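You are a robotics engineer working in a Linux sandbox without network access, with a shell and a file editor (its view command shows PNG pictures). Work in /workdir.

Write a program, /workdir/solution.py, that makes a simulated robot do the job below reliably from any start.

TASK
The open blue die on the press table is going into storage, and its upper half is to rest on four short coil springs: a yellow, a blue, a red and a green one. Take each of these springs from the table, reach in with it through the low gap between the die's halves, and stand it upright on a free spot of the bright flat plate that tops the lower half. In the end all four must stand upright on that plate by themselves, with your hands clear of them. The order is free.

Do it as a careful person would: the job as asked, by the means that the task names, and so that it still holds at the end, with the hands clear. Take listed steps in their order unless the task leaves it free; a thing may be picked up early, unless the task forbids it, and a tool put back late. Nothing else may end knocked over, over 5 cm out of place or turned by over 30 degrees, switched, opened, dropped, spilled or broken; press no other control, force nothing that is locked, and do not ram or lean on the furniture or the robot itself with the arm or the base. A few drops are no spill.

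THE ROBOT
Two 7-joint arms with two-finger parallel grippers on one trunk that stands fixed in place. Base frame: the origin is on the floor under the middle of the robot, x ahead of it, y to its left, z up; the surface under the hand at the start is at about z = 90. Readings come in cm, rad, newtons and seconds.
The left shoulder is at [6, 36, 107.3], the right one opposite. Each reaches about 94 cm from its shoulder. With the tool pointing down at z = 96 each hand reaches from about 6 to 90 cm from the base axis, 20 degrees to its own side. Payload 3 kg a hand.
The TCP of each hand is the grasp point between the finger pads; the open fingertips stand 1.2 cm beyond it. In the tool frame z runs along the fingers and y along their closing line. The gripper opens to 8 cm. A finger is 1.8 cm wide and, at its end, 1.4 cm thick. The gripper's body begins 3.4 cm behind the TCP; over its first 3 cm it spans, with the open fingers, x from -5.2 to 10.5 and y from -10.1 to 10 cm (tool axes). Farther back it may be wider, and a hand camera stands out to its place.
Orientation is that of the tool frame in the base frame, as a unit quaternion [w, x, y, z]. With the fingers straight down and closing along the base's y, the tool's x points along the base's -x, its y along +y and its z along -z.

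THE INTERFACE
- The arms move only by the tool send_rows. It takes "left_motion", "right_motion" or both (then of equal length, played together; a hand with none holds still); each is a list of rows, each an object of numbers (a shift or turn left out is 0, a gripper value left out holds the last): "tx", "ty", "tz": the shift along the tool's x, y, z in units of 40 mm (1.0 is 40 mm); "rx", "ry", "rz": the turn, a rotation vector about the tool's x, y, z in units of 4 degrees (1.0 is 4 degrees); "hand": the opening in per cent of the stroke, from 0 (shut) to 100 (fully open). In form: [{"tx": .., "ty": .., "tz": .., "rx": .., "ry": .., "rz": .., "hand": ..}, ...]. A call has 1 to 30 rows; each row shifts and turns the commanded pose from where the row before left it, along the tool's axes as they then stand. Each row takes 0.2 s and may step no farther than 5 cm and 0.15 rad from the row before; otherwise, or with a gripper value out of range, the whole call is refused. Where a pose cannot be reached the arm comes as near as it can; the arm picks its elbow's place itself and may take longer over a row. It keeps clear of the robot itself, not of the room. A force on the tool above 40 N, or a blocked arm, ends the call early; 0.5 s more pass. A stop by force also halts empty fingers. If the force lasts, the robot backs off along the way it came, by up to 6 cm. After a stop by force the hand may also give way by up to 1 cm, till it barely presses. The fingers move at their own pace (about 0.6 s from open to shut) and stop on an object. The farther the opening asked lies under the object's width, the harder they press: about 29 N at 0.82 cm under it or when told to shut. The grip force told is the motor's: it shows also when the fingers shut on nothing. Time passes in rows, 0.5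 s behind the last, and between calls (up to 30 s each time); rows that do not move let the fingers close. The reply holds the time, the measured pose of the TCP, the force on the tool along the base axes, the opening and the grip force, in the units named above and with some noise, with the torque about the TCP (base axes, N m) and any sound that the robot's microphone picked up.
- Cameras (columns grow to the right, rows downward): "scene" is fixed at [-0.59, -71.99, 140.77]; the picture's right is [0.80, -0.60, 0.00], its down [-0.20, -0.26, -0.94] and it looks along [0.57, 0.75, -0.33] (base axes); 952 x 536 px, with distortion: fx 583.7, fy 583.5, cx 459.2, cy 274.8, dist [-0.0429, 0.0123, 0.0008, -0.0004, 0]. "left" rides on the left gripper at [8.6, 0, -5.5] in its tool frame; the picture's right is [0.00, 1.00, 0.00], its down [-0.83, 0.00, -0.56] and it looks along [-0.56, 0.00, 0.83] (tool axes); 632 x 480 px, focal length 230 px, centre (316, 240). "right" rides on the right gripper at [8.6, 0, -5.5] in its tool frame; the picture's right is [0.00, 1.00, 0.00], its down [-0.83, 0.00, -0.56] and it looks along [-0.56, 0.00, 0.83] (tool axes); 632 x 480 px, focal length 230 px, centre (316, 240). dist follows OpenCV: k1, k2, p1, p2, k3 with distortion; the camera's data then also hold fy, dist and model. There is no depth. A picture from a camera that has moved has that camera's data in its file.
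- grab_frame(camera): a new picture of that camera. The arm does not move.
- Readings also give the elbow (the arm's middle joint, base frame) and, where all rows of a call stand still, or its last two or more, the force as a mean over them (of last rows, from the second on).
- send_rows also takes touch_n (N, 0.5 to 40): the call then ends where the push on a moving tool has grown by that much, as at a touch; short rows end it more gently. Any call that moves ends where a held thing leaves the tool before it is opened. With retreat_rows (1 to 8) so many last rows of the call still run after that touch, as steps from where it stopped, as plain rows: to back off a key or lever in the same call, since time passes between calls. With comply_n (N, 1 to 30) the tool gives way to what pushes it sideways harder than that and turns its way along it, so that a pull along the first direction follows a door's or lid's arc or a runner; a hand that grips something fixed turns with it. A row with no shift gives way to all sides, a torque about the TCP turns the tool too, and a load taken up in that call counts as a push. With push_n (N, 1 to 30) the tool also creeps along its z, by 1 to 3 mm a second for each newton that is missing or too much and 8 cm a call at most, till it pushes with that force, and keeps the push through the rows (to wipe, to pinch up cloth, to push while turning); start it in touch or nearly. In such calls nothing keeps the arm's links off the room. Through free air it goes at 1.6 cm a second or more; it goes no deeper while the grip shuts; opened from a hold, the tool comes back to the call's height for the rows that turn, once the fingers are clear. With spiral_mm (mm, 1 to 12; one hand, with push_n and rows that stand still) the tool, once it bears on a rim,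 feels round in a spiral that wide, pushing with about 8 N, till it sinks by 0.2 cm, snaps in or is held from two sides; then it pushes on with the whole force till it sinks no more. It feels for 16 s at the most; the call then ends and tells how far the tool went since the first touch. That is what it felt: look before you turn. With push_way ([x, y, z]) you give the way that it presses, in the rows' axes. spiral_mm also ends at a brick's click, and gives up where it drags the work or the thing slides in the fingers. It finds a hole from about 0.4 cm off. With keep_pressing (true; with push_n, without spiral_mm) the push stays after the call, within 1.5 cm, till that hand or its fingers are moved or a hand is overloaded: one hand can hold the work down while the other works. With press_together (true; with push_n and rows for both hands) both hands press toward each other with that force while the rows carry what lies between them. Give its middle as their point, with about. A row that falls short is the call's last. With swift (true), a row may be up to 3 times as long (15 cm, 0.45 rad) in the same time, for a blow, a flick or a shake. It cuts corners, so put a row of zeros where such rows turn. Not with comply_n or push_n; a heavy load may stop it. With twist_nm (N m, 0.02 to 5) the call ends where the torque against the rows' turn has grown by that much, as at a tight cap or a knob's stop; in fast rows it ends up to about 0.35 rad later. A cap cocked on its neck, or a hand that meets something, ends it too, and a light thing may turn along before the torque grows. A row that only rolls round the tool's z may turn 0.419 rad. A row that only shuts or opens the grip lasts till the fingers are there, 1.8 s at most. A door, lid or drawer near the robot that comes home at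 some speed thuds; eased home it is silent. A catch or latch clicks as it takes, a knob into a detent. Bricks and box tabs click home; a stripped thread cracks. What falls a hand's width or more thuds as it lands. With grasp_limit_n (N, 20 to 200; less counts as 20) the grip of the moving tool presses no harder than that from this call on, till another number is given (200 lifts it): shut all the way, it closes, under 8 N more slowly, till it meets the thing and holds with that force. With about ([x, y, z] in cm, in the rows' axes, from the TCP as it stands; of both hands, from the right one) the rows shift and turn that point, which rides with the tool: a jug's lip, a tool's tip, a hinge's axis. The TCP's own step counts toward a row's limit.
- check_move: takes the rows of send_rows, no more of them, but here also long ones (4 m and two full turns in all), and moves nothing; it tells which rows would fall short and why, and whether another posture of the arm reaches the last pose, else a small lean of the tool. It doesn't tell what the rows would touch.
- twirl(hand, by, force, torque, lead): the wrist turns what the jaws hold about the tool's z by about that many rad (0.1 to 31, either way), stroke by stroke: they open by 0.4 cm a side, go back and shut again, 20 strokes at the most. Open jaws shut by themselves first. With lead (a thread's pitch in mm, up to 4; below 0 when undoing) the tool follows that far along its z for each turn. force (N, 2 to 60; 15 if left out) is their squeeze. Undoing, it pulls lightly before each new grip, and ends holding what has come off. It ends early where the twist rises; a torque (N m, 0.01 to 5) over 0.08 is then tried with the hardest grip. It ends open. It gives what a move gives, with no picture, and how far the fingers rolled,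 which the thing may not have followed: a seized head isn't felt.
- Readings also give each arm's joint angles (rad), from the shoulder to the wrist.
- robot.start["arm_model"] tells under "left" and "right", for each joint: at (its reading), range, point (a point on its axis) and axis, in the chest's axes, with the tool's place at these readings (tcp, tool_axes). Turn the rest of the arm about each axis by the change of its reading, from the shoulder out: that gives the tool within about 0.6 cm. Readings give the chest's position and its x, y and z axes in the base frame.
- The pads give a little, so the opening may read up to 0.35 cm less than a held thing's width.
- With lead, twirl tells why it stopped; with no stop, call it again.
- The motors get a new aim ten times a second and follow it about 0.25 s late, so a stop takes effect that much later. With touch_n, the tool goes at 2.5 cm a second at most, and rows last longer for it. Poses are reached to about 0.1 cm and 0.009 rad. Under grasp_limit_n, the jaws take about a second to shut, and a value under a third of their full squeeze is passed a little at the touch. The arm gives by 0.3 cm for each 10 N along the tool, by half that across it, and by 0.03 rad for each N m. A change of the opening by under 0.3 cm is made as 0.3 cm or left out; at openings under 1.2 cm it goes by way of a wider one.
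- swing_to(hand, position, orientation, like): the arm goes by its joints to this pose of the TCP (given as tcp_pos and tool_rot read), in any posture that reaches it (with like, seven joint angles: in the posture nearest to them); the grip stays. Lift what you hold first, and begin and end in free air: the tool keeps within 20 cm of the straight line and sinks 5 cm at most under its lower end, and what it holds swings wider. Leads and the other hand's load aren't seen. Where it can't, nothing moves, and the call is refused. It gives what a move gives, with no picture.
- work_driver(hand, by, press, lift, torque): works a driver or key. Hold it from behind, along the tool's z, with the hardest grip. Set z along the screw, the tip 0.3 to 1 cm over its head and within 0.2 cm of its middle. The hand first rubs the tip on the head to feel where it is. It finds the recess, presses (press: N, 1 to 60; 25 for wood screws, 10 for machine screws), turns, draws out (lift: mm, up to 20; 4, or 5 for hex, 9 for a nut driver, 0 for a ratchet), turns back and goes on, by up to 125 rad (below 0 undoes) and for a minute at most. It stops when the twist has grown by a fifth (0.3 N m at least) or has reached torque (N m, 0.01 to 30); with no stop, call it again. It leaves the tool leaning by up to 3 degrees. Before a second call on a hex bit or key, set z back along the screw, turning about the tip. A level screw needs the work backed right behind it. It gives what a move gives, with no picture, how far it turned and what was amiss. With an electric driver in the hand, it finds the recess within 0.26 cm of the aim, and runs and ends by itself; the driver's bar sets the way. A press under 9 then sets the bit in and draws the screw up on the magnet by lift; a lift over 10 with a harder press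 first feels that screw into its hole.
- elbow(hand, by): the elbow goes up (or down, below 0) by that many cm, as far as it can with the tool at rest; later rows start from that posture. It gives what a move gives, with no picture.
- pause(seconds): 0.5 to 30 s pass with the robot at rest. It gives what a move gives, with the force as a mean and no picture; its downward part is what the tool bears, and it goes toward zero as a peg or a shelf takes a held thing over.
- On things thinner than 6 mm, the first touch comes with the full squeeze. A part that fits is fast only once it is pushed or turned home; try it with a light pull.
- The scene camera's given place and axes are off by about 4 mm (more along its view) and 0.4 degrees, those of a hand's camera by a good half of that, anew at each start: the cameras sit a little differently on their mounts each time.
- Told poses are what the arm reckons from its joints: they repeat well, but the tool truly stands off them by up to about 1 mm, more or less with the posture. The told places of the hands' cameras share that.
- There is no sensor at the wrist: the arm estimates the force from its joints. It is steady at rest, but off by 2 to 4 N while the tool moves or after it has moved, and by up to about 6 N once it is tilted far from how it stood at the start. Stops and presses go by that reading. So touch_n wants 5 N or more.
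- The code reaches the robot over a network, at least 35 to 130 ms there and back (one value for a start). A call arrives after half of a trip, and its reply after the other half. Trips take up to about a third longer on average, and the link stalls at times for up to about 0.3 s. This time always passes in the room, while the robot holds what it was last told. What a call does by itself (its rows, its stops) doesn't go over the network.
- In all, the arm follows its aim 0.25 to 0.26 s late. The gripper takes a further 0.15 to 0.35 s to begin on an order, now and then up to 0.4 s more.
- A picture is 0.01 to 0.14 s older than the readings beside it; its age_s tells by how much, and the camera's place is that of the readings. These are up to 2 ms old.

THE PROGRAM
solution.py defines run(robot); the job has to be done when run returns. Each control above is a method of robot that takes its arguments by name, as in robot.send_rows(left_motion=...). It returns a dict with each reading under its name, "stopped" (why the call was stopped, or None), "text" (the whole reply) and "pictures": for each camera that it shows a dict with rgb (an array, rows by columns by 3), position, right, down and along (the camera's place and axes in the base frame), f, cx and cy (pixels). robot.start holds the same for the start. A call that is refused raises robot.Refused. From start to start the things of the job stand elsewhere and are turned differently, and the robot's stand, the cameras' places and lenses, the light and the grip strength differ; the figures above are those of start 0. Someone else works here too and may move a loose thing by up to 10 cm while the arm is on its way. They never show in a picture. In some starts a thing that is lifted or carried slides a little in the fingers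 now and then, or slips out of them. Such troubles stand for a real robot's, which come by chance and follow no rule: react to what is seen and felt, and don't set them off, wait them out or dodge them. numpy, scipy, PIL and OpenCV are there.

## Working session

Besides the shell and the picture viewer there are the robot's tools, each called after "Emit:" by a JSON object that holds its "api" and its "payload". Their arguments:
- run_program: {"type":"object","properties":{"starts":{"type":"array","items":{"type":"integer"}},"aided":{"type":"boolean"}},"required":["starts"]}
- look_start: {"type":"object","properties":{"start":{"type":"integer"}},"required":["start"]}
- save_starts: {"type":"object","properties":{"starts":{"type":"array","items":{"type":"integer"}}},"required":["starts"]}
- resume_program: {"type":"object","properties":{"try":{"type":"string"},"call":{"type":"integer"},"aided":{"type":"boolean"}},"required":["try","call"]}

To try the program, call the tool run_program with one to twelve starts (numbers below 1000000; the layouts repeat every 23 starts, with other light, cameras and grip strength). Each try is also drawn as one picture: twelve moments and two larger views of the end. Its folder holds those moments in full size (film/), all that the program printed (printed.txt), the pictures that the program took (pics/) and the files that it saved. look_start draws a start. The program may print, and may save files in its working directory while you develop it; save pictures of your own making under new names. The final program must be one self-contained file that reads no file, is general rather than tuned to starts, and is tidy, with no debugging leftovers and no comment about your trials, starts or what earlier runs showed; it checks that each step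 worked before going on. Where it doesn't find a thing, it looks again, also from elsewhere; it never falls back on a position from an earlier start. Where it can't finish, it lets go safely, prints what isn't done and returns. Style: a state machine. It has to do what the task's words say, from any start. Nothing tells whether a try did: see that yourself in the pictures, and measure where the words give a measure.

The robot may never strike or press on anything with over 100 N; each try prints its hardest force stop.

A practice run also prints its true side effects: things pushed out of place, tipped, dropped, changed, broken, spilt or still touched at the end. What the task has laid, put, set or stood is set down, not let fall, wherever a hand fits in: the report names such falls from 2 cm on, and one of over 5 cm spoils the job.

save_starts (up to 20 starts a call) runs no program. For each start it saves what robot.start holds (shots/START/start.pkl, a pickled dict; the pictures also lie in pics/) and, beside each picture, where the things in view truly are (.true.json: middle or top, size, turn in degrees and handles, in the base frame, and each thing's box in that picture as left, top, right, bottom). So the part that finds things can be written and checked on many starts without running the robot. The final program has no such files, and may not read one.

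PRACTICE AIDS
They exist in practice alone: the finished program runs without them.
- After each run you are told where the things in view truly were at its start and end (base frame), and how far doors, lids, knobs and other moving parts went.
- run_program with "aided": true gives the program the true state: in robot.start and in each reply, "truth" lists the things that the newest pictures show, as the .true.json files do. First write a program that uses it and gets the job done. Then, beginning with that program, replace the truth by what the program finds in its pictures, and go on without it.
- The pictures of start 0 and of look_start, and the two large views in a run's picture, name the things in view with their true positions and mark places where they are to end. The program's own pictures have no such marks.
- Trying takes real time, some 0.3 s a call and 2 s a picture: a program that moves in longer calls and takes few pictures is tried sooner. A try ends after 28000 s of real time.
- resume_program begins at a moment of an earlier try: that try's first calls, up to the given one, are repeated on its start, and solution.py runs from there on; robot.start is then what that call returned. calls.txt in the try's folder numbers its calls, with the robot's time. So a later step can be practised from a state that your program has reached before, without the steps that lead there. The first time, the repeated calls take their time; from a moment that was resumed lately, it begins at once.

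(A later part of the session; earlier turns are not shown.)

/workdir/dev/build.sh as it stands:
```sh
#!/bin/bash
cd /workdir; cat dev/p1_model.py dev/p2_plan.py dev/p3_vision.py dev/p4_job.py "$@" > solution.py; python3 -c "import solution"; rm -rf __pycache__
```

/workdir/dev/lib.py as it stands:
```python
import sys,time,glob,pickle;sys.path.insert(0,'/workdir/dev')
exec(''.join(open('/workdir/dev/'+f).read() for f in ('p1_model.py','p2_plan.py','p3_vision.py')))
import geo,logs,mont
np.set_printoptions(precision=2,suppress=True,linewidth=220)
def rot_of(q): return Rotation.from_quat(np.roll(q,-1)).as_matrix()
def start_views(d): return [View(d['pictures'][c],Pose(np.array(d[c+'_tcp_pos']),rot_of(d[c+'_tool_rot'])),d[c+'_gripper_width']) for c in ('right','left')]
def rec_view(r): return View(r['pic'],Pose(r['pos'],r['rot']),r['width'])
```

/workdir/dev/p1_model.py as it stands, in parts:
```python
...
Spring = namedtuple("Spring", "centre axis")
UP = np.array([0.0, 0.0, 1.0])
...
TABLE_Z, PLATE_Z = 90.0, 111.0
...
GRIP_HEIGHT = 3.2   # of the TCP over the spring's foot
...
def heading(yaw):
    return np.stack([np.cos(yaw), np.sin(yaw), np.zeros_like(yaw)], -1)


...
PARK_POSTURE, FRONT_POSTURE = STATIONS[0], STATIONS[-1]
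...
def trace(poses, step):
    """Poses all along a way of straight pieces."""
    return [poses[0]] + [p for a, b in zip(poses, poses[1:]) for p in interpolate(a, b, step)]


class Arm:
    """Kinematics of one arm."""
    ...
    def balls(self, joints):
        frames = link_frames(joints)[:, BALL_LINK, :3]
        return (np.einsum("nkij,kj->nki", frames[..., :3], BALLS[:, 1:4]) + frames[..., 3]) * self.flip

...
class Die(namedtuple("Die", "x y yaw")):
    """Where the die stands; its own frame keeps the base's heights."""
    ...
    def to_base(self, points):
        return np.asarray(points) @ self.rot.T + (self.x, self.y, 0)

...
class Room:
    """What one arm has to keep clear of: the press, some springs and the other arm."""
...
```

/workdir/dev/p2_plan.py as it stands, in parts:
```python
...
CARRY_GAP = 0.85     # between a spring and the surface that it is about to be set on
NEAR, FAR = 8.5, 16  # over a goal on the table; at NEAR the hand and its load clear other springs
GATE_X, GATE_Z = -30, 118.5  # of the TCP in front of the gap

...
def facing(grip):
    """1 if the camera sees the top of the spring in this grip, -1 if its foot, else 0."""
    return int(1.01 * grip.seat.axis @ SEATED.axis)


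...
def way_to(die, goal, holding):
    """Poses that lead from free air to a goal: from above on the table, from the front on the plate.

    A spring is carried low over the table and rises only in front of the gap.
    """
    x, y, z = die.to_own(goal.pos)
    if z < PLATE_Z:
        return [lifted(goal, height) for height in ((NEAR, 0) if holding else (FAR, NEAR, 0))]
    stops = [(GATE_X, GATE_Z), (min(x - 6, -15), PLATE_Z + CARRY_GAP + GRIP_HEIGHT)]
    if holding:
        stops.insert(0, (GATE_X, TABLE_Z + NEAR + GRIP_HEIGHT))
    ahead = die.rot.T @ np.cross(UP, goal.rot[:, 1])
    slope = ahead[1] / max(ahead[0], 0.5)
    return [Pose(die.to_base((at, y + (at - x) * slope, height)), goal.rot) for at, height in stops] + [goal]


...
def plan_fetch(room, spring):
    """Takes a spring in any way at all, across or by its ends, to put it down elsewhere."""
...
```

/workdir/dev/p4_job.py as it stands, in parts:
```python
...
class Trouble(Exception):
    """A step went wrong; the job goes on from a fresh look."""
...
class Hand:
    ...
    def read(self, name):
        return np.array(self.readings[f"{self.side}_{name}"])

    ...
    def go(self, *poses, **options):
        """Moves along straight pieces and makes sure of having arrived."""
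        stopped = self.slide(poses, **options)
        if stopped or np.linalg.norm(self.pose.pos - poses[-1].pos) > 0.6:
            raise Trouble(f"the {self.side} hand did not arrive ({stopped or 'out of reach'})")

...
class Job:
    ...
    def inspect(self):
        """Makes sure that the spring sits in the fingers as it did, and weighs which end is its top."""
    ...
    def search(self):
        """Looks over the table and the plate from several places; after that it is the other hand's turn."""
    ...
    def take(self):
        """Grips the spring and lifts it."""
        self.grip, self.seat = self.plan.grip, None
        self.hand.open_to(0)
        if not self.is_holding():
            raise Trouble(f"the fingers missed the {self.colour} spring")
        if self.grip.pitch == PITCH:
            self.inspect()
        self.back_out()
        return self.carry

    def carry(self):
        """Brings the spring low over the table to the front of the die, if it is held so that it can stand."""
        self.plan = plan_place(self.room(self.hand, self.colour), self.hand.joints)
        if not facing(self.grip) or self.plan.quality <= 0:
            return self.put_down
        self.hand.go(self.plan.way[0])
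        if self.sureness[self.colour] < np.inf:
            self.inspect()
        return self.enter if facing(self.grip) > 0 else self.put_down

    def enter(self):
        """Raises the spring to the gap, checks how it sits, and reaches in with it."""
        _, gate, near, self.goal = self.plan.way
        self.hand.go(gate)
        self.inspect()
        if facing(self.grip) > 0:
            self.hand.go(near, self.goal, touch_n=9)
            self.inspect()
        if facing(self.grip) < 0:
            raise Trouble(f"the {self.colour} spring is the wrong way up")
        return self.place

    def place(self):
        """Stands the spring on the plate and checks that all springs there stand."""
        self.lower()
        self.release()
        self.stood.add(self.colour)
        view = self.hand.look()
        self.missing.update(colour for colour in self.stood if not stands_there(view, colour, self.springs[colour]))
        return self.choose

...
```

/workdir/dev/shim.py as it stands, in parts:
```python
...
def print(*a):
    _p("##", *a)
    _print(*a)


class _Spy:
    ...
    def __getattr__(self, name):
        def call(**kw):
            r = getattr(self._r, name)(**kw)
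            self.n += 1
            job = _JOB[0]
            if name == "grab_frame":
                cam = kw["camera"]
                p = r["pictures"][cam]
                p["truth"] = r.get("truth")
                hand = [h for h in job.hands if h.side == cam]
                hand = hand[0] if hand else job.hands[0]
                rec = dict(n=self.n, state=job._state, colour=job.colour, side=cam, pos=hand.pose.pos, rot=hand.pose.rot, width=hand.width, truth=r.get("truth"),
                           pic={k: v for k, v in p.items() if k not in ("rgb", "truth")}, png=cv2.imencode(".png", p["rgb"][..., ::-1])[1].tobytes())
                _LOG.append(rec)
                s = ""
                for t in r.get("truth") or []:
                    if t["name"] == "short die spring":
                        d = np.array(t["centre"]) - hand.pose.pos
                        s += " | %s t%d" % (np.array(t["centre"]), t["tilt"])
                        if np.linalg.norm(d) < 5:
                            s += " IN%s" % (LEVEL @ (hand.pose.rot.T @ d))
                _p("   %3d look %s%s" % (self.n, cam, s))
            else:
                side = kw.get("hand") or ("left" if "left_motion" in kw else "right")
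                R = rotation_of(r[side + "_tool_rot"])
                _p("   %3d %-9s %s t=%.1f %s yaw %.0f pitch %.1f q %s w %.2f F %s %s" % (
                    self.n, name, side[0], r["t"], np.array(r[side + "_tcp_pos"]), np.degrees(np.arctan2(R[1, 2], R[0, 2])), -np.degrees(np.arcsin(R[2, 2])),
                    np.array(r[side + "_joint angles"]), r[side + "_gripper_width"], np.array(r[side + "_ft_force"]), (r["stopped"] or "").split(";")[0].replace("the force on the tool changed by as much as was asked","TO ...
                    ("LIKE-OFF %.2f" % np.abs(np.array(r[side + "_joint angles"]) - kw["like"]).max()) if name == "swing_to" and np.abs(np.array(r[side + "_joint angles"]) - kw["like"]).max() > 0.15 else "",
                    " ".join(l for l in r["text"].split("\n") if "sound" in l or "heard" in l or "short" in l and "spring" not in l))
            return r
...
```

View /workdir/runs/011_start107/film.png

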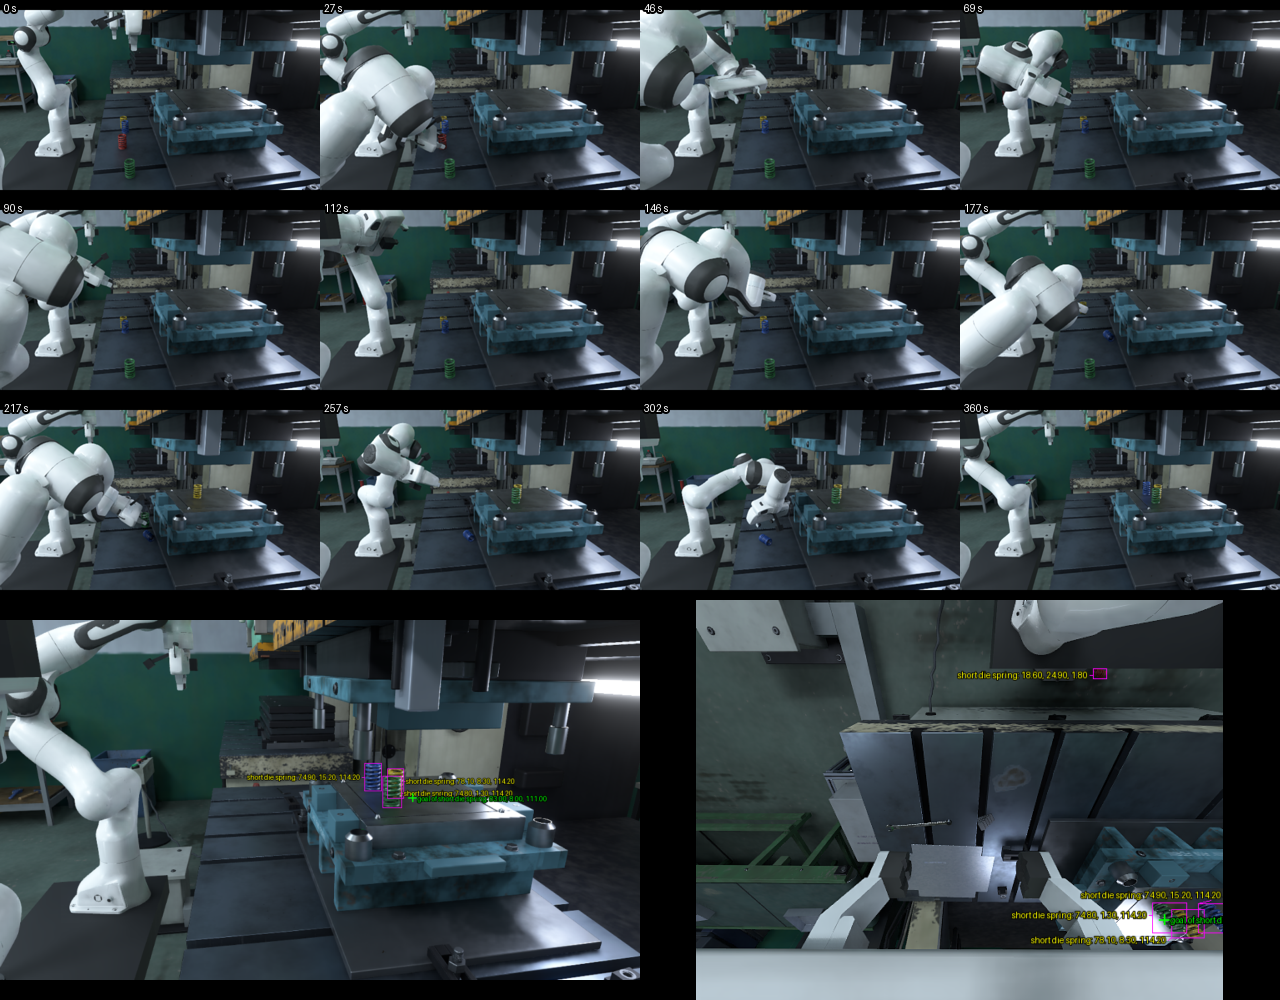

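```bash
cd /workdir && sed -n 8,40p runs/011_start107/trace.txt | cut -c1-250; sed -n 99,108p runs/011_start107/trace.txt | cut -c1-250; grep -n "LIKE-OFF" -B2 runs/011_start107/trace.txt | cut -c1-250
```

```text
     5 swing_to  r t=18.5 [ 28.61   4.41 139.77] yaw -45 pitch 5.8 q [-0.3  -0.37  1.54  1.63 -1.07  2.   -0.77] w 6.00 F [ 0.4 -3.3 -1.5]   
     6 swing_to  r t=21.2 [ 41.12   3.22 109.19] yaw 0 pitch 30.0 q [-0.66  0.85  1.94  2.46 -1.84  1.59 -1.16] w 6.00 F [ 1.4  1.1 -1.8]   
     7 send_rows r t=22.6 [ 41.09   3.25 101.67] yaw 0 pitch 29.9 q [-0.56  0.81  1.75  2.5  -1.93  1.54 -1.01] w 6.00 F [ 0.5 -0.1 -2.3]   
     8 look right
     9 send_rows r t=26.9 [41.65  3.17 93.28] yaw 0 pitch 30.0 q [-0.38  0.83  1.47  2.49 -2.08  1.52 -0.87] w 6.00 F [ 0.3  0.8 -1.9]   
== take red missing [] {'red': '[41.98  3.24 93.2 ]'}
    10 send_rows r t=28.8 [41.65  3.17 93.29] yaw 0 pitch 30.0 q [-0.38  0.83  1.47  2.49 -2.08  1.52 -0.87] w 3.61 F [ 0.6  0.7 -2.2]   
    11 look right
       evidence 9.7 seat [ 0.36 -0.19 -0.86]
    12 send_rows r t=30.4 [ 41.63   3.16 101.61] yaw 0 pitch 30.1 q [-0.56  0.8   1.74  2.49 -1.94  1.52 -1.01] w 3.61 F [ 0.9  0.4 -5.5]   
== carry red missing [] {}
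    13 send_rows r t=32.6 [ 52.73  12.7  101.71] yaw -10 pitch 30.3 q [-0.08  0.89  1.35  1.94 -1.95  1.58 -1.11] w 3.61 F [-0.4  0.5 -4.2]   
== enter red missing [] {}
    14 send_rows r t=35.0 [ 52.68  12.46 118.47] yaw -10 pitch 29.7 q [-0.19  0.75  1.6   1.81 -1.8   1.63 -1.35] w 3.61 F [ 0.9 -0.2 -4.8]   
    15 look right
       evidence 17.6 seat [ 0.35 -0.21 -0.85]
    16 send_rows r t=36.8 [ 55.89  11.94 117.67] yaw -10 pitch 29.6 q [-0.19  0.78  1.56  1.78 -1.84  1.59 -1.38] w 0.00 F [ 1.2  0.7 -2.7] stopped in row 2 (right hand): the held thing left the tool  heard: thud, thud
## Trouble: the right hand did not arrive (stopped in row 2 (right hand): the held thing left the tool; the commanded pose is now the measured one).
== recover red missing [] {}
    17 send_rows r t=38.1 [ 55.91  11.95 117.69] yaw -10 pitch 29.6 q [-0.19  0.78  1.56  1.78 -1.84  1.59 -1.38] w 5.97 F [ 1.2  0.5 -2.6]   heard: thud, thud
    18 send_rows r t=39.1 [ 52.74  12.56 118.47] yaw -9 pitch 30.0 q [-0.19  0.74  1.59  1.81 -1.79  1.62 -1.35] w 5.97 F [ 0.7  0.  -1.7]   
== choose red missing ['red'] {'yellow': '[42.64 25.66 93.2 ]', 'blue': '[43.74 19.56 93.2 ]', 'red': '[ 56.24  11.88 117.67]', 'green': '[ 44.11 -18.07  93.2 ]'}
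== search red missing ['red'] {}
    19 swing_to  r t=40.6 [ 37.4    7.96 120.04] yaw 0 pitch 29.9 q [-0.59  0.7   2.1   2.23 -1.62  1.63 -1.28] w 5.97 F [ 0.   1.5 -3.4]   
    20 look right
    21 swing_to  r t=43.0 [ 37.34  31.87 119.98] yaw 20 pitch 30.3 q [ 0.28  0.87  1.52  1.59 -1.92  1.47 -1.57] w 5.97 F [ 0.8  4.  -2.7]   
    22 look right
    23 swing_to  r t=46.0 [ 37.67 -15.71 120.05] yaw -60 pitch 30.0 q [-0.97  0.66  2.29  2.24 -1.13  2.25 -0.75] w 5.97 F [ 0.2 -1.6 -1.7]   
    24 look right
    25 swing_to  r t=48.3 [ 50.32  18.09 119.99] yaw -0 pitch 30.0 q [-0.08  0.87  1.64  1.75 -1.91  1.63 -1.47] w 5.97 F [ 0.7  0.2 -3.7]   
    26 look right
    27 swing_to  r t=50.6 [ 50.43  -1.94 120.  ] yaw 0 pitch 30.1 q [-0.94  0.87  2.09  2.31 -1.79  1.43 -1.48] w 5.97 F [ 0.7  0.4 -2.7]   
    28 look right
== take blue missing ['red'] {'blue': '[43.93 20.07 93.2 ]'}
    79 send_rows r t=153.6 [43.82 19.76 93.23] yaw 50 pitch 30.2 q [-0.12  0.85  1.13  2.05 -2.54  0.59 -1.21] w 3.84 F [-1.2  2.6 -2.3]   
    80 look right
       evidence 7.0 seat [ 0.32 -0.18 -0.75]
    81 send_rows r t=155.2 [ 43.67  19.74 101.69] yaw 50 pitch 29.7 q [-0.2   0.67  1.23  2.06 -2.33  0.49 -1.29] w 3.57 F [ 0.   2.5 -5. ]   
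== carry blue missing ['red'] {}
    82 send_rows r t=157.8 [ 51.11  13.86 101.63] yaw 1 pitch 30.3 q [-0.02  0.59  1.15  2.01 -1.83  1.2  -1.09] w 0.00 F [-0.1  1.6 -1.4] stopped in row 10 (right hand): the held thing left the tool  
## Trouble: the right hand did not arrive (stopped in row 10 (right hand): the held thing left the tool; the commanded pose is now the measured one).
== recover blue missing ['red'] {}
    83 send_rows r t=159.3 [ 51.14  13.82 101.61] yaw 1 pitch 30.3 q [-0.02  0.59  1.15  2.01 -1.83  1.2  -1.09] w 5.97 F [ 0.2  1.4 -1.4]   
54-    40 swing_to  l t=73.3 [ 50.42  -1.94 119.99] yaw 0 pitch 30.2 q [-0.68  1.    2.01  2.22 -1.91  1.63 -1.49] w 6.00 F [ 0.  -0.2  2.8]   
55-    41 look left
56:    42 swing_to  l t=76.5 [ 40.74 -39.71 120.02] yaw -40 pitch 30.2 q [ 0.4   1.    1.41  1.32 -1.94  1.06 -1.9 ] w 6.00 F [ 0.9 -2.4  1.5]  LIKE-OFF 0.18 
--
86-    68 swing_to  l t=125.6 [ 50.49  -1.8  120.02] yaw -0 pitch 29.8 q [-0.69  1.    2.01  2.23 -1.92  1.62 -1.49] w 6.00 F [-0.3 -1.6  2. ]   
87-    69 look left
88:    70 swing_to  l t=128.8 [ 40.68 -39.72 119.97] yaw -40 pitch 30.1 q [ 0.39  1.01  1.42  1.32 -1.95  1.07 -1.9 ] w 6.00 F [ 2.1 -1.9  1.8]  LIKE-OFF 0.17 
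```

```bash
cd /workdir && cat > /tmp/d1.py <<'EOF'
import glob,re,numpy as np
# every drop: time since the lift began, height, width reading
for d in sorted(glob.glob('/workdir/runs/00[6-9]_*')+glob.glob('/workdir/runs/01[0-9]_*')):
    L=open(d+'/trace.txt').read().split('\n');t0=None;out=[];takes=0;w0=None
    for i,l in enumerate(L):
        m=re.search(r'(send_rows|swing_to) +(\w) t=(\S+) \[([^\]]*)\] yaw \S+ pitch (\S+) q \[[^\]]*\] w (\S+)',l)
        if l.startswith('== take') or l.startswith('== grip'): t0=None;takes+=1;arm=True
        if m:
            t=float(m.group(3));z=float(m.group(4).split()[2]);w=float(m.group(6))
            if t0 is None and takes and 3<w<6.9: t0=t;w0=w
            if 'left the tool' in l and t0: out.append('%.1fs z%.0f'%(t-t0,z))
    if out: print(d.split('/')[-1],takes,' | '.join(out))
EOF
python3 /tmp/d1.py
```

```text
006_start12 4 4.8s z119 | 3.9s z106
006_start2 19 2.1s z108
006_start3 4 1.9s z105 | 4.7s z119
006_start4 5 5.3s z119
006_start8 4 3.9s z118
007_start12 6 1.5s z102 | 1.8s z103 | 2.2s z108
007_start17 6 1.5s z102
007_start3 9 1.5s z103 | 1.4s z101 | 7.8s z101 | 1.6s z104 | 7.1s z106
007_start8 7 7.9s z101
008_start0 6 1.9s z105
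008_start3 7 1.6s z101 | 6.0s z115
008_start8 5 5.1s z119
009_start13 5 4.8s z114 | 1.7s z102
009_start15 9 5.5s z115 | 10.0s z115 | 1.3s z100 | 9.9s z115 | 1.4s z101
009_start17 10 5.7s z119 | 11.6s z108 | 2.6s z108 | 1.9s z104 | 1.7s z103 | 1.8s z105
009_start2 5 131.6s z104
009_start4 6 1.5s z101 | 1.6s z102
010_start12 12 4.0s z102 | 6.7s z102 | 12.1s z100 | 20.1s z102 | 7.8s z97
011_start103 5 4.9s z110
011_start107 8 8.0s z118 | 4.2s z102 | 1.2s z99 | 1.3s z98
011_start111 5 6.9s z107
```

```bash
cd /workdir && python3 - <<'EOF'
p='/workdir/dev/p2_plan.py';s=open(p).read()
def rep(a,b):
    global s
    assert s.count(a)==1,a
    s=s.replace(a,b)
rep("""    stops = [(GATE_X, GATE_Z), (min(x - 6, -15), PLATE_Z + CARRY_GAP + GRIP_HEIGHT)]
    if holding:
        stops.insert(0, (GATE_X, TABLE_Z + NEAR + GRIP_HEIGHT))
""","""    stops = [(GATE_X, level + GRIP_HEIGHT) for level in ((TABLE_Z + NEAR, PLATE_Z + 2.3) if holding else (PLATE_Z + 4.3,))]
    stops.append((min(x - 6, -15), PLATE_Z + CARRY_GAP + GRIP_HEIGHT))
""")
rep("GATE_X, GATE_Z = -30, 118.5  # of the TCP in front of the gap","GATE_X = -30         # of the TCP in front of the gap")
open(p,'w').write(s)
p='/workdir/dev/p4_job.py';s=open(p).read()
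rep("""        if self.sureness[self.colour] < np.inf:
            self.inspect()
        return self.enter if""","""        self.inspect()
        return self.enter if""")
a=s.index('        """Raises the spring to the gap');b=s.index('    def place(self)')
s=s[:a]+'''        """Raises the spring onto the plate's edge in one move, checks how it sits, and reaches in with it."""
        _, gate, near, self.goal = self.plan.way
        self.hand.go(gate, near)
        self.inspect()
        if facing(self.grip) < 0:
            raise Trouble(f"the {self.colour} spring is the wrong way up")
        self.hand.go(self.goal, touch_n=9)
        return self.place

'''+s[b:]
open(p,'w').write(s)
EOF
sed -i 's/-np.degrees(np.arcsin(R\[2, 2\]))/-np.degrees(np.arcsin(np.clip(R[2, 2], -1, 1)))/' dev/shim.py
dev/build.sh dev/shim.py; (python3 /tmp/t4.py 0 12 > /tmp/o1 & python3 /tmp/t4.py 12 23 > /tmp/o2; wait); cat /tmp/o1 /tmp/o2 | cut -c1-140
```

```text
0 0.84 21s Rb 0.89(0) 0.89(-10,0) | Rr 0.96(-30) 1.00(-15,-7) | Ry 0.84(-30) 0.84(15,7) | Rg 0.92(-70) 1.00(0,0)
1 0.85 15s Rb 0.89(0) 0.89(-10,0) | Rr 0.88(-20) 0.95(-15,-7) | Ry 0.85(-30) 0.85(15,7) | Rg 0.94(-50) 1.00(0,0)
2 0.84 14s Rb 0.90(0) 0.90(-5,0) | Rr 0.91(-30) 1.00(-15,-7) | Ry 0.84(50) 0.84(15,7) | Rg 0.91(-70) 1.00(0,0)
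3 0.85 13s Rb 0.87(0) 0.87(-5,0) | Rr 0.93(-50) 1.00(-15,-7) | Ry 0.85(50) 0.85(15,7) | Lg 0.89(-30) 1.00(0,0)
4 0.83 11s Ry 0.89(0) 0.89(-5,0) | Rb 0.92(-50) 1.00(-15,-7) | Rr 0.83(-60) 0.83(15,7) | Rg 0.91(-70) 1.00(0,0)
5 0.87 31s Rr 0.87(-20) 0.87(-10,0) | Rb 0.95(0) 1.00(-15,-7) | Rg 0.87(-70) 0.87(15,7) | Ry 0.87(0) 1.00(0,0)
6 0.85 19s Rr 0.86(0) 0.86(-5,0) | Rb 0.93(0) 1.00(-15,-7) | Ry 0.85(-20) 0.85(15,7) | Rg 0.93(-60) 1.00(0,0)
7 0.83 13s Rr 0.91(-20) 0.91(-5,0) | Rb 0.93(0) 1.00(-15,-7) | Ry 0.83(50) 0.83(15,7) | Rg 0.92(-60) 1.00(0,0)
8 0.82 16s Rb 0.88(0) 0.88(-5,0) | Rr 0.94(-40) 1.00(-15,-7) | Rg 0.82(-70) 0.82(15,7) | Ry 0.90(20) 1.00(0,0)
9 0.84 20s Rr 0.88(-20) 0.88(-10,0) | Rb 0.93(0) 1.00(-15,-7) | Rg 0.84(-30) 0.84(15,7) | Ry 0.87(0) 1.00(0,0)
10 0.85 15s Rb 0.89(0) 0.89(-10,0) | Rr 0.96(-20) 1.00(-15,-7) | Ry 0.85(10) 0.85(15,7) | Rg 0.94(-50) 1.00(0,0)
11 0.85 11s Rb 0.87(0) 0.87(-10,0) | Rr 0.94(-10) 1.00(-15,-7) | Ry 0.85(-10) 0.85(15,7) | Rg 0.93(-60) 1.00(0,0)
12 0.81 18s Rb 0.89(-10) 0.89(-10,0) | Rr 0.90(-20) 0.97(-15,-7) | Ry 0.85(-20) 0.85(15,7) | Rg 0.81(-70) 0.96(0,0)
13 0.84 12s Rr 0.89(0) 0.89(-10,0) | Rg 0.96(-20) 1.00(-15,-7) | Rb 0.84(10) 0.84(15,7) | Ry 0.90(0) 1.00(0,0)
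14 0.84 28s Rb 0.84(-10) 0.84(-10,0) | Rr 0.96(-20) 1.00(-15,-7) | Rg 0.86(-40) 0.86(15,7) | Ry 0.90(0) 1.00(0,0)
15 0.82 12s Rr 0.88(0) 0.88(-10,0) | Rg 0.94(-50) 1.00(-15,-7) | Rb 0.82(50) 0.82(15,7) | Ry 0.89(0) 1.00(0,0)
16 0.83 18s Rb 0.87(-10) 0.89(-10,0) | Ry 0.95(0) 1.00(-15,-7) | Rr 0.83(-40) 0.83(15,7) | Lg 0.86(-10) 1.00(0,0)
17 0.83 18s Rb 0.89(0) 0.89(-10,0) | Ry 0.90(0) 1.00(-15,-7) | Rr 0.83(-70) 0.83(15,7) | Lg 0.88(-20) 1.00(0,0)
18 0.82 12s Rb 0.90(0) 0.90(-5,0) | Rr 0.94(-40) 1.00(-15,-7) | Ry 0.82(50) 0.82(15,7) | Rg 0.85(-70) 1.00(0,0)
19 0.86 38s Lb 0.89(20) 0.89(10,0) | Lr 0.88(0) 0.88(10,7) | Ly 0.86(70) 0.86(-15,-7) | Lg 0.89(0) 1.00(0,0)
20 0.83 13s Rb 0.89(-10) 0.89(-5,0) | Rr 0.96(0) 1.00(-15,-7) | Ry 0.83(60) 0.83(15,7) | Rg 0.92(-60) 1.00(0,0)
21 0.73 25s Rr 0.73(20) 0.73(-15,0) | Rb 0.92(0) 1.00(-15,-7) | Rg 0.92(-10) 0.92(15,7) | Ry 0.85(20) 1.00(0,0)
22 0.84 12s Rr 0.85(30) 0.85(-10,0) | Rg 0.96(-30) 1.00(-15,-7) | Rb 0.84(10) 0.84(15,7) | Ry 0.86(10) 1.00(0,0)
```

```bash
cd /workdir && cat > /tmp/t5.py <<'EOF'
exec(open('/workdir/dev/lib.py').read())
R,L=Arm('right'),Arm('left')
die=Die(83,3,0)
stood=[Spring(die.to_base((x,y,114.2)),UP) for x,y in ((-4.4,0),(-7.9,-7))][:int(sys.argv[1])]
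for x in (-19,-15,-11,-5,2):
    s=''
    for y in (-10,0,5,12):
        s+=' |'
        for a in (None,0,45,90,135):
            sp=Spring(die.to_base((x,y,114.2)),UP) if a is None else Spring(die.to_base((x,y,112.85)),heading(np.radians(a)))
            if any(np.linalg.norm((sp.centre-o.centre)[:2])<5 for o in stood): s+='   - ';continue
            q=-1
            for A,B in((R,L),(L,R)):
                room=Room(A,die,stood,B.balls(PARK_POSTURE[None])[0])
                q=max(q,plan_fetch(room,sp).quality)
                if q>0.4: break
            s+=' %4.1f'%q
    print('%3d'%x,s,flush=True)
EOF
(timeout 550 python3 /tmp/t5.py 0 > /tmp/o1 & timeout 550 python3 /tmp/t5.py 2 > /tmp/o2; wait); cat /tmp/o1; echo; cat /tmp/o2
```

```text
-19  |  0.9  0.9  0.9  0.9  0.9 |  1.0  1.0  0.7  1.0  0.7 |  0.9  0.9  0.9  0.9  0.9 |  0.9  0.9  0.9  0.9  0.9
-15  |  1.0  0.1  0.8  0.1  0.8 |  1.0  1.0 -1.0  1.0 -1.0 |  0.9  0.9  0.7  0.9  0.7 |  0.9  0.0  0.8  0.0  0.8
-11  |  1.0 -1.0 -1.0 -1.0  0.2 |  1.0  1.0 -1.0  1.0 -1.0 |  0.9  0.7 -1.0  0.7 -1.0 |  0.6 -1.0 -1.0 -1.0 -1.0
 -5  |  0.9 -1.0 -1.0 -1.0 -1.0 |  0.8  0.3 -1.0  0.3 -1.0 |  0.5  0.3 -1.0  0.3 -1.0 |  0.8 -1.0 -1.0 -1.0 -1.0
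  2  |  0.1 -1.0 -1.0 -1.0 -1.0 |  0.0 -1.0 -1.0 -1.0 -1.0 |  0.1 -1.0 -1.0 -1.0 -1.0 | -1.0 -1.0 -1.0 -1.0 -1.0

-19  |  0.9  0.9  0.9  0.9  0.9 |  1.0  1.0  0.7  1.0  0.7 |  0.9  0.9  0.9  0.9  0.9 |  0.9  0.9  0.9  0.9  0.9
-15  |  1.0  0.1  0.4  0.1  0.8 |  1.0  1.0 -1.0  1.0 -1.0 |  0.9  0.9  0.7  0.9  0.7 |  0.9  0.0  0.8  0.0  0.8
-11  |   -    -    -    -    -  |  1.0  1.0 -1.0  0.6 -1.0 |  0.9  0.7 -1.0  0.7 -1.0 |  0.6 -1.0 -1.0 -1.0 -1.0
 -5  |   -    -    -    -    -  |   -    -    -    -    -  | -1.0 -1.0 -1.0 -1.0 -1.0 | -1.0 -1.0 -1.0 -1.0 -1.0
  2  | -1.0 -1.0 -1.0 -1.0 -1.0 | -1.0 -1.0 -1.0 -1.0 -1.0 | -1.0 -1.0 -1.0 -1.0 -1.0 | -1.0 -1.0 -1.0 -1.0 -1.0
```

Emit:
{"api": "run_program", "payload": {"starts": [0,2,3,4,8,12,13,15,17,103,107,111], "aided": true}}

```text
start 0: the program ran to its end; ended at 330 s after 157 calls; force stops 0; side effects: spring tipped; spring tipped; spring tipped; picture: runs/012_start0/film.png
truly, at the start (base frame, cm): short die spring middle [43.9, 21.8, 93.2], turned 24.0 degrees; die nest top [83.0, 3.0, 111.0], turned -90.0 degrees; short die spring middle [44.3, -29.2, 93.2], turned -148.0 degrees; short die spring middle [42.7, 7.5, 93.2], turned 71.0 degrees; short die spring middle [44.3, -11.0, 93.2], turned 127.0 degrees; die lifter pad middle [83.0, 3.0, 110.4], slid to -0.0 (shut 0.0, open 5.2)
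truly, at the end (base frame, cm): short die spring middle [55.8, 16.5, 92.8], turned -87.0 degrees; die nest top [83.0, 3.0, 111.0], turned -90.0 degrees; short die spring middle [55.8, 22.1, 91.8], turned -172.0 degrees; short die spring middle [51.1, 12.0, 91.8], turned -6.0 degrees; short die spring middle [78.3, 3.2, 114.2], turned 148.0 degrees
truly, parts that move: die lifter pad slides from 0 (shut) to 52 (open) mm: -0 at the start, -0 to -0 on the way, -0 at the end
Trouble: the right hand did not arrive (stopped in row 5 (right hand): the held thing left the tool; the commanded pose is now the measured one).
Trouble: the right hand did not arrive (stopped in row 5 (right hand): the held thing left the tool; the commanded pose is now the measured one).
Trouble: the right hand did not arrive (stopped in row 7 (right hand): the held thing left the tool; the commanded pose is now the measured one).
Trouble: the right hand did not arrive (stopped in row 6 (right hand): the held thing left the tool; the commanded pose is now the measured one).
Trouble: the left hand did not arrive (stopped in row 10 (left hand): the held thing left the tool; the commanded pose is now the measured one).
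Trouble: the left hand did not arrive (stopped in row 8 (left hand): the held thing left the tool; the commanded pose is now the measured one).
Trouble: the left hand did not arrive (stopped in row 6 (left hand): the held thing left the tool; the commanded pose is now the measured one).
Trouble: the left hand did not arrive (stopped in row 6 (left hand): the force on the tool changed by as much as was asked; the commanded pose now lies on the row's line, as far along as the tool got).
Trouble: there is no room round the blue spring.
Trouble: there is no room round the blue spring.
Not on the plate: yellow, blue, green.

start 2: the program ran to its end; ended at 235 s after 113 calls; force stops 0; side effects: spring tipped; picture: runs/012_start2/film.png
truly, at the start (base frame, cm): short die spring middle [40.2, 29.3, 93.2], turned -87.0 degrees; die nest top [78.0, 3.0, 111.0], turned -90.0 degrees; short die spring middle [40.0, -25.4, 93.2], turned -150.0 degrees; short die spring middle [39.1, 12.0, 93.2], turned 121.0 degrees; short die spring middle [39.9, -10.0, 93.2], turned 103.0 degrees
truly, at the end (base frame, cm): short die spring middle [70.0, 10.7, 114.2], turned -125.0 degrees; die nest top [78.0, 3.0, 111.0], turned -90.0 degrees; short die spring middle [70.5, -3.3, 114.2], turned -81.0 degrees; short die spring middle [73.8, 3.7, 114.2], turned 109.0 degrees; short die spring middle [51.5, 8.8, 92.9], turned 45.0 degrees
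truly, parts that move: die lifter pad slides from 0 (shut) to 52 (open) mm: -0 at the start, -0 to -0 on the way, -0 at the end
Trouble: the right hand did not arrive (stopped in row 7 (right hand): the held thing left the tool; the commanded pose is now the measured one).
Trouble: the right hand did not arrive (stopped in row 17 (right hand): the held thing left the tool; the commanded pose is now the measured one).
Trouble: the red spring has left the fingers.
Trouble: the right hand did not arrive (stopped in row 10 (right hand): the held thing left the tool; the commanded pose is now the measured one).
Not on the plate: red.

start 3: the program ran to its end; ended at 180 s after 88 calls; force stops 0; side effects: none; picture: runs/012_start3/film.png
truly, at the start (base frame, cm): short die spring middle [38.3, 25.5, 93.2], turned 117.0 degrees; die nest top [78.0, -2.0, 111.0], turned -90.0 degrees; short die spring middle [37.8, -30.8, 93.2], turned -157.0 degrees; short die spring middle [39.5, 3.8, 93.2], turned -112.0 degrees; short die spring middle [38.2, -15.3, 93.2], turned 27.0 degrees
truly, at the end (base frame, cm): short die spring middle [70.9, 5.0, 114.2], turned 97.0 degrees; die nest top [78.0, -2.0, 111.0], turned -90.0 degrees; short die spring middle [68.2, -2.1, 114.2], turned -125.0 degrees; short die spring middle [74.1, -2.2, 114.2], turned -117.0 degrees; short die spring middle [70.8, -9.3, 114.2], turned 53.0 degrees
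truly, parts that move: die lifter pad slides from 0 (shut) to 52 (open) mm: -0 at the start, -0 to -0 on the way, -0 at the end
Trouble: the right hand did not arrive (stopped in row 15 (right hand): the held thing left the tool; the commanded pose is now the measured one).
All four springs stand on the plate.

start 4: the program ran to its end; ended at 181 s after 89 calls; force stops 0; side effects: none; picture: runs/012_start4/film.png
truly, at the start (base frame, cm): short die spring middle [39.0, 8.4, 93.2], turned -109.0 degrees; die nest top [78.0, 3.0, 111.0], turned -90.0 degrees; short die spring middle [39.0, -25.1, 93.2], turned -143.0 degrees; short die spring middle [39.5, -4.9, 93.2], turned 159.0 degrees; short die spring middle [38.3, -11.1, 93.2], turned -91.0 degrees
truly, at the end (base frame, cm): short die spring middle [73.3, 2.9, 114.2], turned -117.0 degrees; die nest top [78.0, 3.0, 111.0], turned -90.0 degrees; short die spring middle [67.3, 3.0, 114.2], turned -126.0 degrees; short die spring middle [69.9, -4.1, 114.2], turned -159.0 degrees; short die spring middle [69.8, 9.9, 114.2], turned -77.0 degrees
truly, parts that move: die lifter pad slides from 0 (shut) to 52 (open) mm: -0 at the start, -0 to -0 on the way, -0 at the end
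Trouble: the left hand did not arrive (stopped in row 5 (left hand): the held thing left the tool; the commanded pose is now the measured one).
All four springs stand on the plate.

start 8: the program ran to its end; ended at 179 s after 89 calls; force stops 0; side effects: none; picture: runs/012_start8/film.png
truly, at the start (base frame, cm): short die spring middle [39.4, 26.0, 93.2], turned -48.0 degrees; die nest top [78.0, -2.0, 111.0], turned -90.0 degrees; short die spring middle [38.8, -16.9, 93.2], turned 150.0 degrees; short die spring middle [40.2, 5.9, 93.2], turned -5.0 degrees; short die spring middle [39.8, -10.1, 93.2], turned -98.0 degrees
truly, at the end (base frame, cm): short die spring middle [67.9, -2.1, 114.2], turned -127.0 degrees; die nest top [78.0, -2.0, 111.0], turned -90.0 degrees; short die spring middle [70.4, 5.0, 114.2], turned 173.0 degrees; short die spring middle [73.7, -2.0, 114.2], turned -10.0 degrees; short die spring middle [70.2, -9.0, 114.2], turned -83.0 degrees
truly, parts that move: die lifter pad slides from 0 (shut) to 52 (open) mm: -0 at the start, -0 to -0 on the way, -0 at the end
Trouble: the left hand did not arrive (stopped in row 7 (left hand): the held thing left the tool; the commanded pose is now the measured one).
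All four springs stand on the plate.

start 12: the program ran to its end; ended at 204 s after 90 calls; force stops 0; side effects: none; picture: runs/012_start12/film.png
truly, at the start (base frame, cm): short die spring middle [43.4, 22.3, 93.2], turned 29.0 degrees; die nest top [83.0, 3.0, 111.0], turned -90.0 degrees; short die spring middle [41.9, -29.0, 93.2], turned -7.0 degrees; short die spring middle [42.9, 0.1, 93.2], turned 77.0 degrees; short die spring middle [42.2, -7.9, 93.2], turned 43.0 degrees
truly, at the end (base frame, cm): short die spring middle [75.5, -3.9, 114.2], turned 8.0 degrees; die nest top [83.0, 3.0, 111.0], turned -90.0 degrees; short die spring middle [72.7, 3.3, 114.2], turned 6.0 degrees; short die spring middle [78.6, 3.3, 114.2], turned 78.0 degrees; short die spring middle [75.1, 10.3, 114.2], turned 58.0 degrees
truly, parts that move: die lifter pad slides from 0 (shut) to 52 (open) mm: -0 at the start, -0 to -0 on the way, -0 at the end
Trouble: the green spring has slid in the fingers.
All four springs stand on the plate.

start 13: the program ran to its end; ended at 193 s after 88 calls; force stops 0; side effects: none; picture: runs/012_start13/film.png
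truly, at the start (base frame, cm): short die spring middle [45.0, 22.0, 93.2], turned 135.0 degrees; die nest top [83.0, 3.0, 111.0], turned -90.0 degrees; short die spring middle [44.6, -8.1, 93.2], turned -27.0 degrees; short die spring middle [45.6, 13.9, 93.2], turned -152.0 degrees; short die spring middle [43.7, 6.7, 93.2], turned -166.0 degrees; die lifter pad middle [83.0, 3.0, 110.4], slid to -0.0 (shut 0.0, open 5.2)
truly, at the end (base frame, cm): short die spring middle [72.4, 3.1, 114.2], turned 141.0 degrees; die nest top [83.0, 3.0, 111.0], turned -90.0 degrees; short die spring middle [78.6, 3.0, 114.2], turned -17.0 degrees; short die spring middle [75.0, -3.9, 114.2], turned -175.0 degrees; short die spring middle [75.1, 10.0, 114.2], turned -157.0 degrees
truly, parts that move: die lifter pad slides from 0 (shut) to 52 (open) mm: -0 at the start, -0 to -0 on the way, -0 at the end
Trouble: the right hand did not arrive (stopped in row 5 (right hand): the held thing left the tool; the commanded pose is now the measured one).
All four springs stand on the plate.

start 15: the program ran to its end; ended at 214 s after 102 calls; force stops 0; side effects: none; picture: runs/012_start15/film.png
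truly, at the start (base frame, cm): short die spring middle [43.0, 26.2, 93.2], turned -90.0 degrees; die nest top [83.0, 8.0, 111.0], turned -90.0 degrees; short die spring middle [44.0, -17.7, 93.2], turned 167.0 degrees; short die spring middle [43.6, 20.0, 93.2], turned 103.0 degrees; short die spring middle [41.8, 3.5, 93.2], turned 159.0 degrees
truly, at the end (base frame, cm): short die spring middle [73.0, 8.1, 114.2], turned -90.0 degrees; die nest top [83.0, 8.0, 111.0], turned -90.0 degrees; short die spring middle [75.4, 1.1, 114.2], turned 127.0 degrees; short die spring middle [75.7, 15.1, 114.2], turned 58.0 degrees; short die spring middle [79.1, 8.1, 114.2], turned 149.0 degrees
truly, parts that move: die lifter pad slides from 0 (shut) to 52 (open) mm: -0 at the start, -0 to -0 on the way, -0 at the end
Trouble: the right hand did not arrive (stopped in row 5 (right hand): the held thing left the tool; the commanded pose is now the measured one).
Trouble: the left hand did not arrive (stopped in row 11 (left hand): the held thing left the tool; the commanded pose is now the measured one).
All four springs stand on the plate.

start 17: the program ran to its end; ended at 251 s after 120 calls; force stops 0; side effects: spring tipped; picture: runs/012_start17/film.png
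truly, at the start (base frame, cm): short die spring middle [42.1, 22.6, 93.2], turned -122.0 degrees; die nest top [83.0, 3.0, 111.0], turned -90.0 degrees; short die spring middle [41.3, -32.6, 93.2], turned -103.0 degrees; short die spring middle [41.5, -1.2, 93.2], turned 75.0 degrees; short die spring middle [43.0, -8.8, 93.2], turned -90.0 degrees
truly, at the end (base frame, cm): short die spring middle [79.0, 3.0, 114.2], turned -107.0 degrees; die nest top [83.0, 3.0, 111.0], turned -90.0 degrees; short die spring middle [75.2, 10.0, 114.2], turned -64.0 degrees; short die spring middle [54.9, 1.6, 91.9], turned 137.0 degrees; short die spring middle [75.3, -4.1, 114.2], turned -127.0 degrees
truly, parts that move: die lifter pad slides from 0 (shut) to 52 (open) mm: -0 at the start, -0 to -0 on the way, -0 at the end
Trouble: the right hand did not arrive (stopped in row 8 (right hand): the held thing left the tool; the commanded pose is now the measured one).
Trouble: the right hand did not arrive (stopped in row 1 (right hand): the held thing left the tool; the commanded pose is now the measured one).
Trouble: the yellow spring has slid in the fingers.
Trouble: the right hand did not arrive (stopped in row 5 (right hand): the held thing left the tool; the commanded pose is now the measured one).
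Not on the plate: blue.

start 103: the program ran to its end; ended at 264 s after 124 calls; force stops 0; side effects: none; picture: runs/012_start103/film.png
truly, at the start (base frame, cm): short die spring middle [43.9, 26.6, 93.2], turned 14.0 degrees; die nest top [83.0, 8.0, 111.0], turned -90.0 degrees; short die spring middle [42.3, -21.8, 93.2], turned 80.0 degrees; short die spring middle [43.0, 11.9, 93.2], turned -161.0 degrees; short die spring middle [44.3, -5.7, 93.2], turned -23.0 degrees
truly, at the end (base frame, cm): short die spring middle [75.4, 15.3, 114.2], turned 30.0 degrees; die nest top [83.0, 8.0, 111.0], turned -90.0 degrees; short die spring middle [75.5, 1.2, 114.2], turned 115.0 degrees; short die spring middle [73.1, 8.4, 114.2], turned -158.0 degrees; short die spring middle [79.0, 8.3, 114.2], turned -23.0 degrees
truly, parts that move: die lifter pad slides from 0 (shut) to 52 (open) mm: -0 at the start, -0 to -0 on the way, -0 at the end
Trouble: the right hand did not arrive (stopped in row 5 (right hand): the held thing left the tool; the commanded pose is now the measured one).
Trouble: the right hand did not arrive (stopped in row 16 (right hand): the held thing left the tool; the commanded pose is now the measured one).
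All four springs stand on the plate.

start 107: the program ran to its end; ended at 172 s after 85 calls; force stops 0; side effects: none; picture: runs/012_start107/film.png
truly, at the start (base frame, cm): short die spring middle [43.0, 26.2, 93.2], turned -90.0 degrees; die nest top [83.0, 8.0, 111.0], turned -90.0 degrees; short die spring middle [44.0, -17.7, 93.2], turned 167.0 degrees; short die spring middle [43.6, 20.0, 93.2], turned 103.0 degrees; short die spring middle [41.8, 3.5, 93.2], turned 159.0 degrees
truly, at the end (base frame, cm): short die spring middle [72.1, 8.1, 114.2], turned -157.0 degrees; die nest top [83.0, 8.0, 111.0], turned -90.0 degrees; short die spring middle [74.7, 1.3, 114.2], turned -163.0 degrees; short die spring middle [74.7, 15.3, 114.2], turned 75.0 degrees; short die spring middle [78.1, 8.2, 114.2], turned 148.0 degrees
truly, parts that move: die lifter pad slides from 0 (shut) to 52 (open) mm: -0 at the start, -0 to -0 on the way, -0 at the end
Trouble: the left hand did not arrive (stopped in row 5 (left hand): the held thing left the tool; the commanded pose is now the measured one).
All four springs stand on the plate.

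start 111: the program ran to its end; ended at 317 s after 132 calls; force stops 0; side effects: none; picture: runs/012_start111/film.png
truly, at the start (base frame, cm): short die spring middle [47.8, 30.5, 93.2], turned -109.0 degrees; die nest top [88.0, 8.0, 111.0], turned -90.0 degrees; short die spring middle [49.0, -24.6, 93.2], turned 53.0 degrees; short die spring middle [49.0, 13.2, 93.2], turned -60.0 degrees; short die spring middle [49.1, -6.4, 93.2], turned -142.0 degrees
truly, at the end (base frame, cm): short die spring middle [80.3, 0.9, 114.2], turned 166.0 degrees; die nest top [88.0, 8.0, 111.0], turned -90.0 degrees; short die spring middle [80.2, 15.0, 114.2], turned 78.0 degrees; short die spring middle [83.7, 8.0, 114.2], turned -73.0 degrees; short die spring middle [77.7, 7.9, 114.2], turned 23.0 degrees
truly, parts that move: die lifter pad slides from 0 (shut) to 52 (open) mm: -0 at the start, -0 to -0 on the way, -0 at the end
Trouble: the left hand did not arrive (stopped in row 5 (left hand): the held thing left the tool; the commanded pose is now the measured one).
Trouble: the red spring is not as it was.
Trouble: something is in the way of the red spring.
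All four springs stand on the plate.
```

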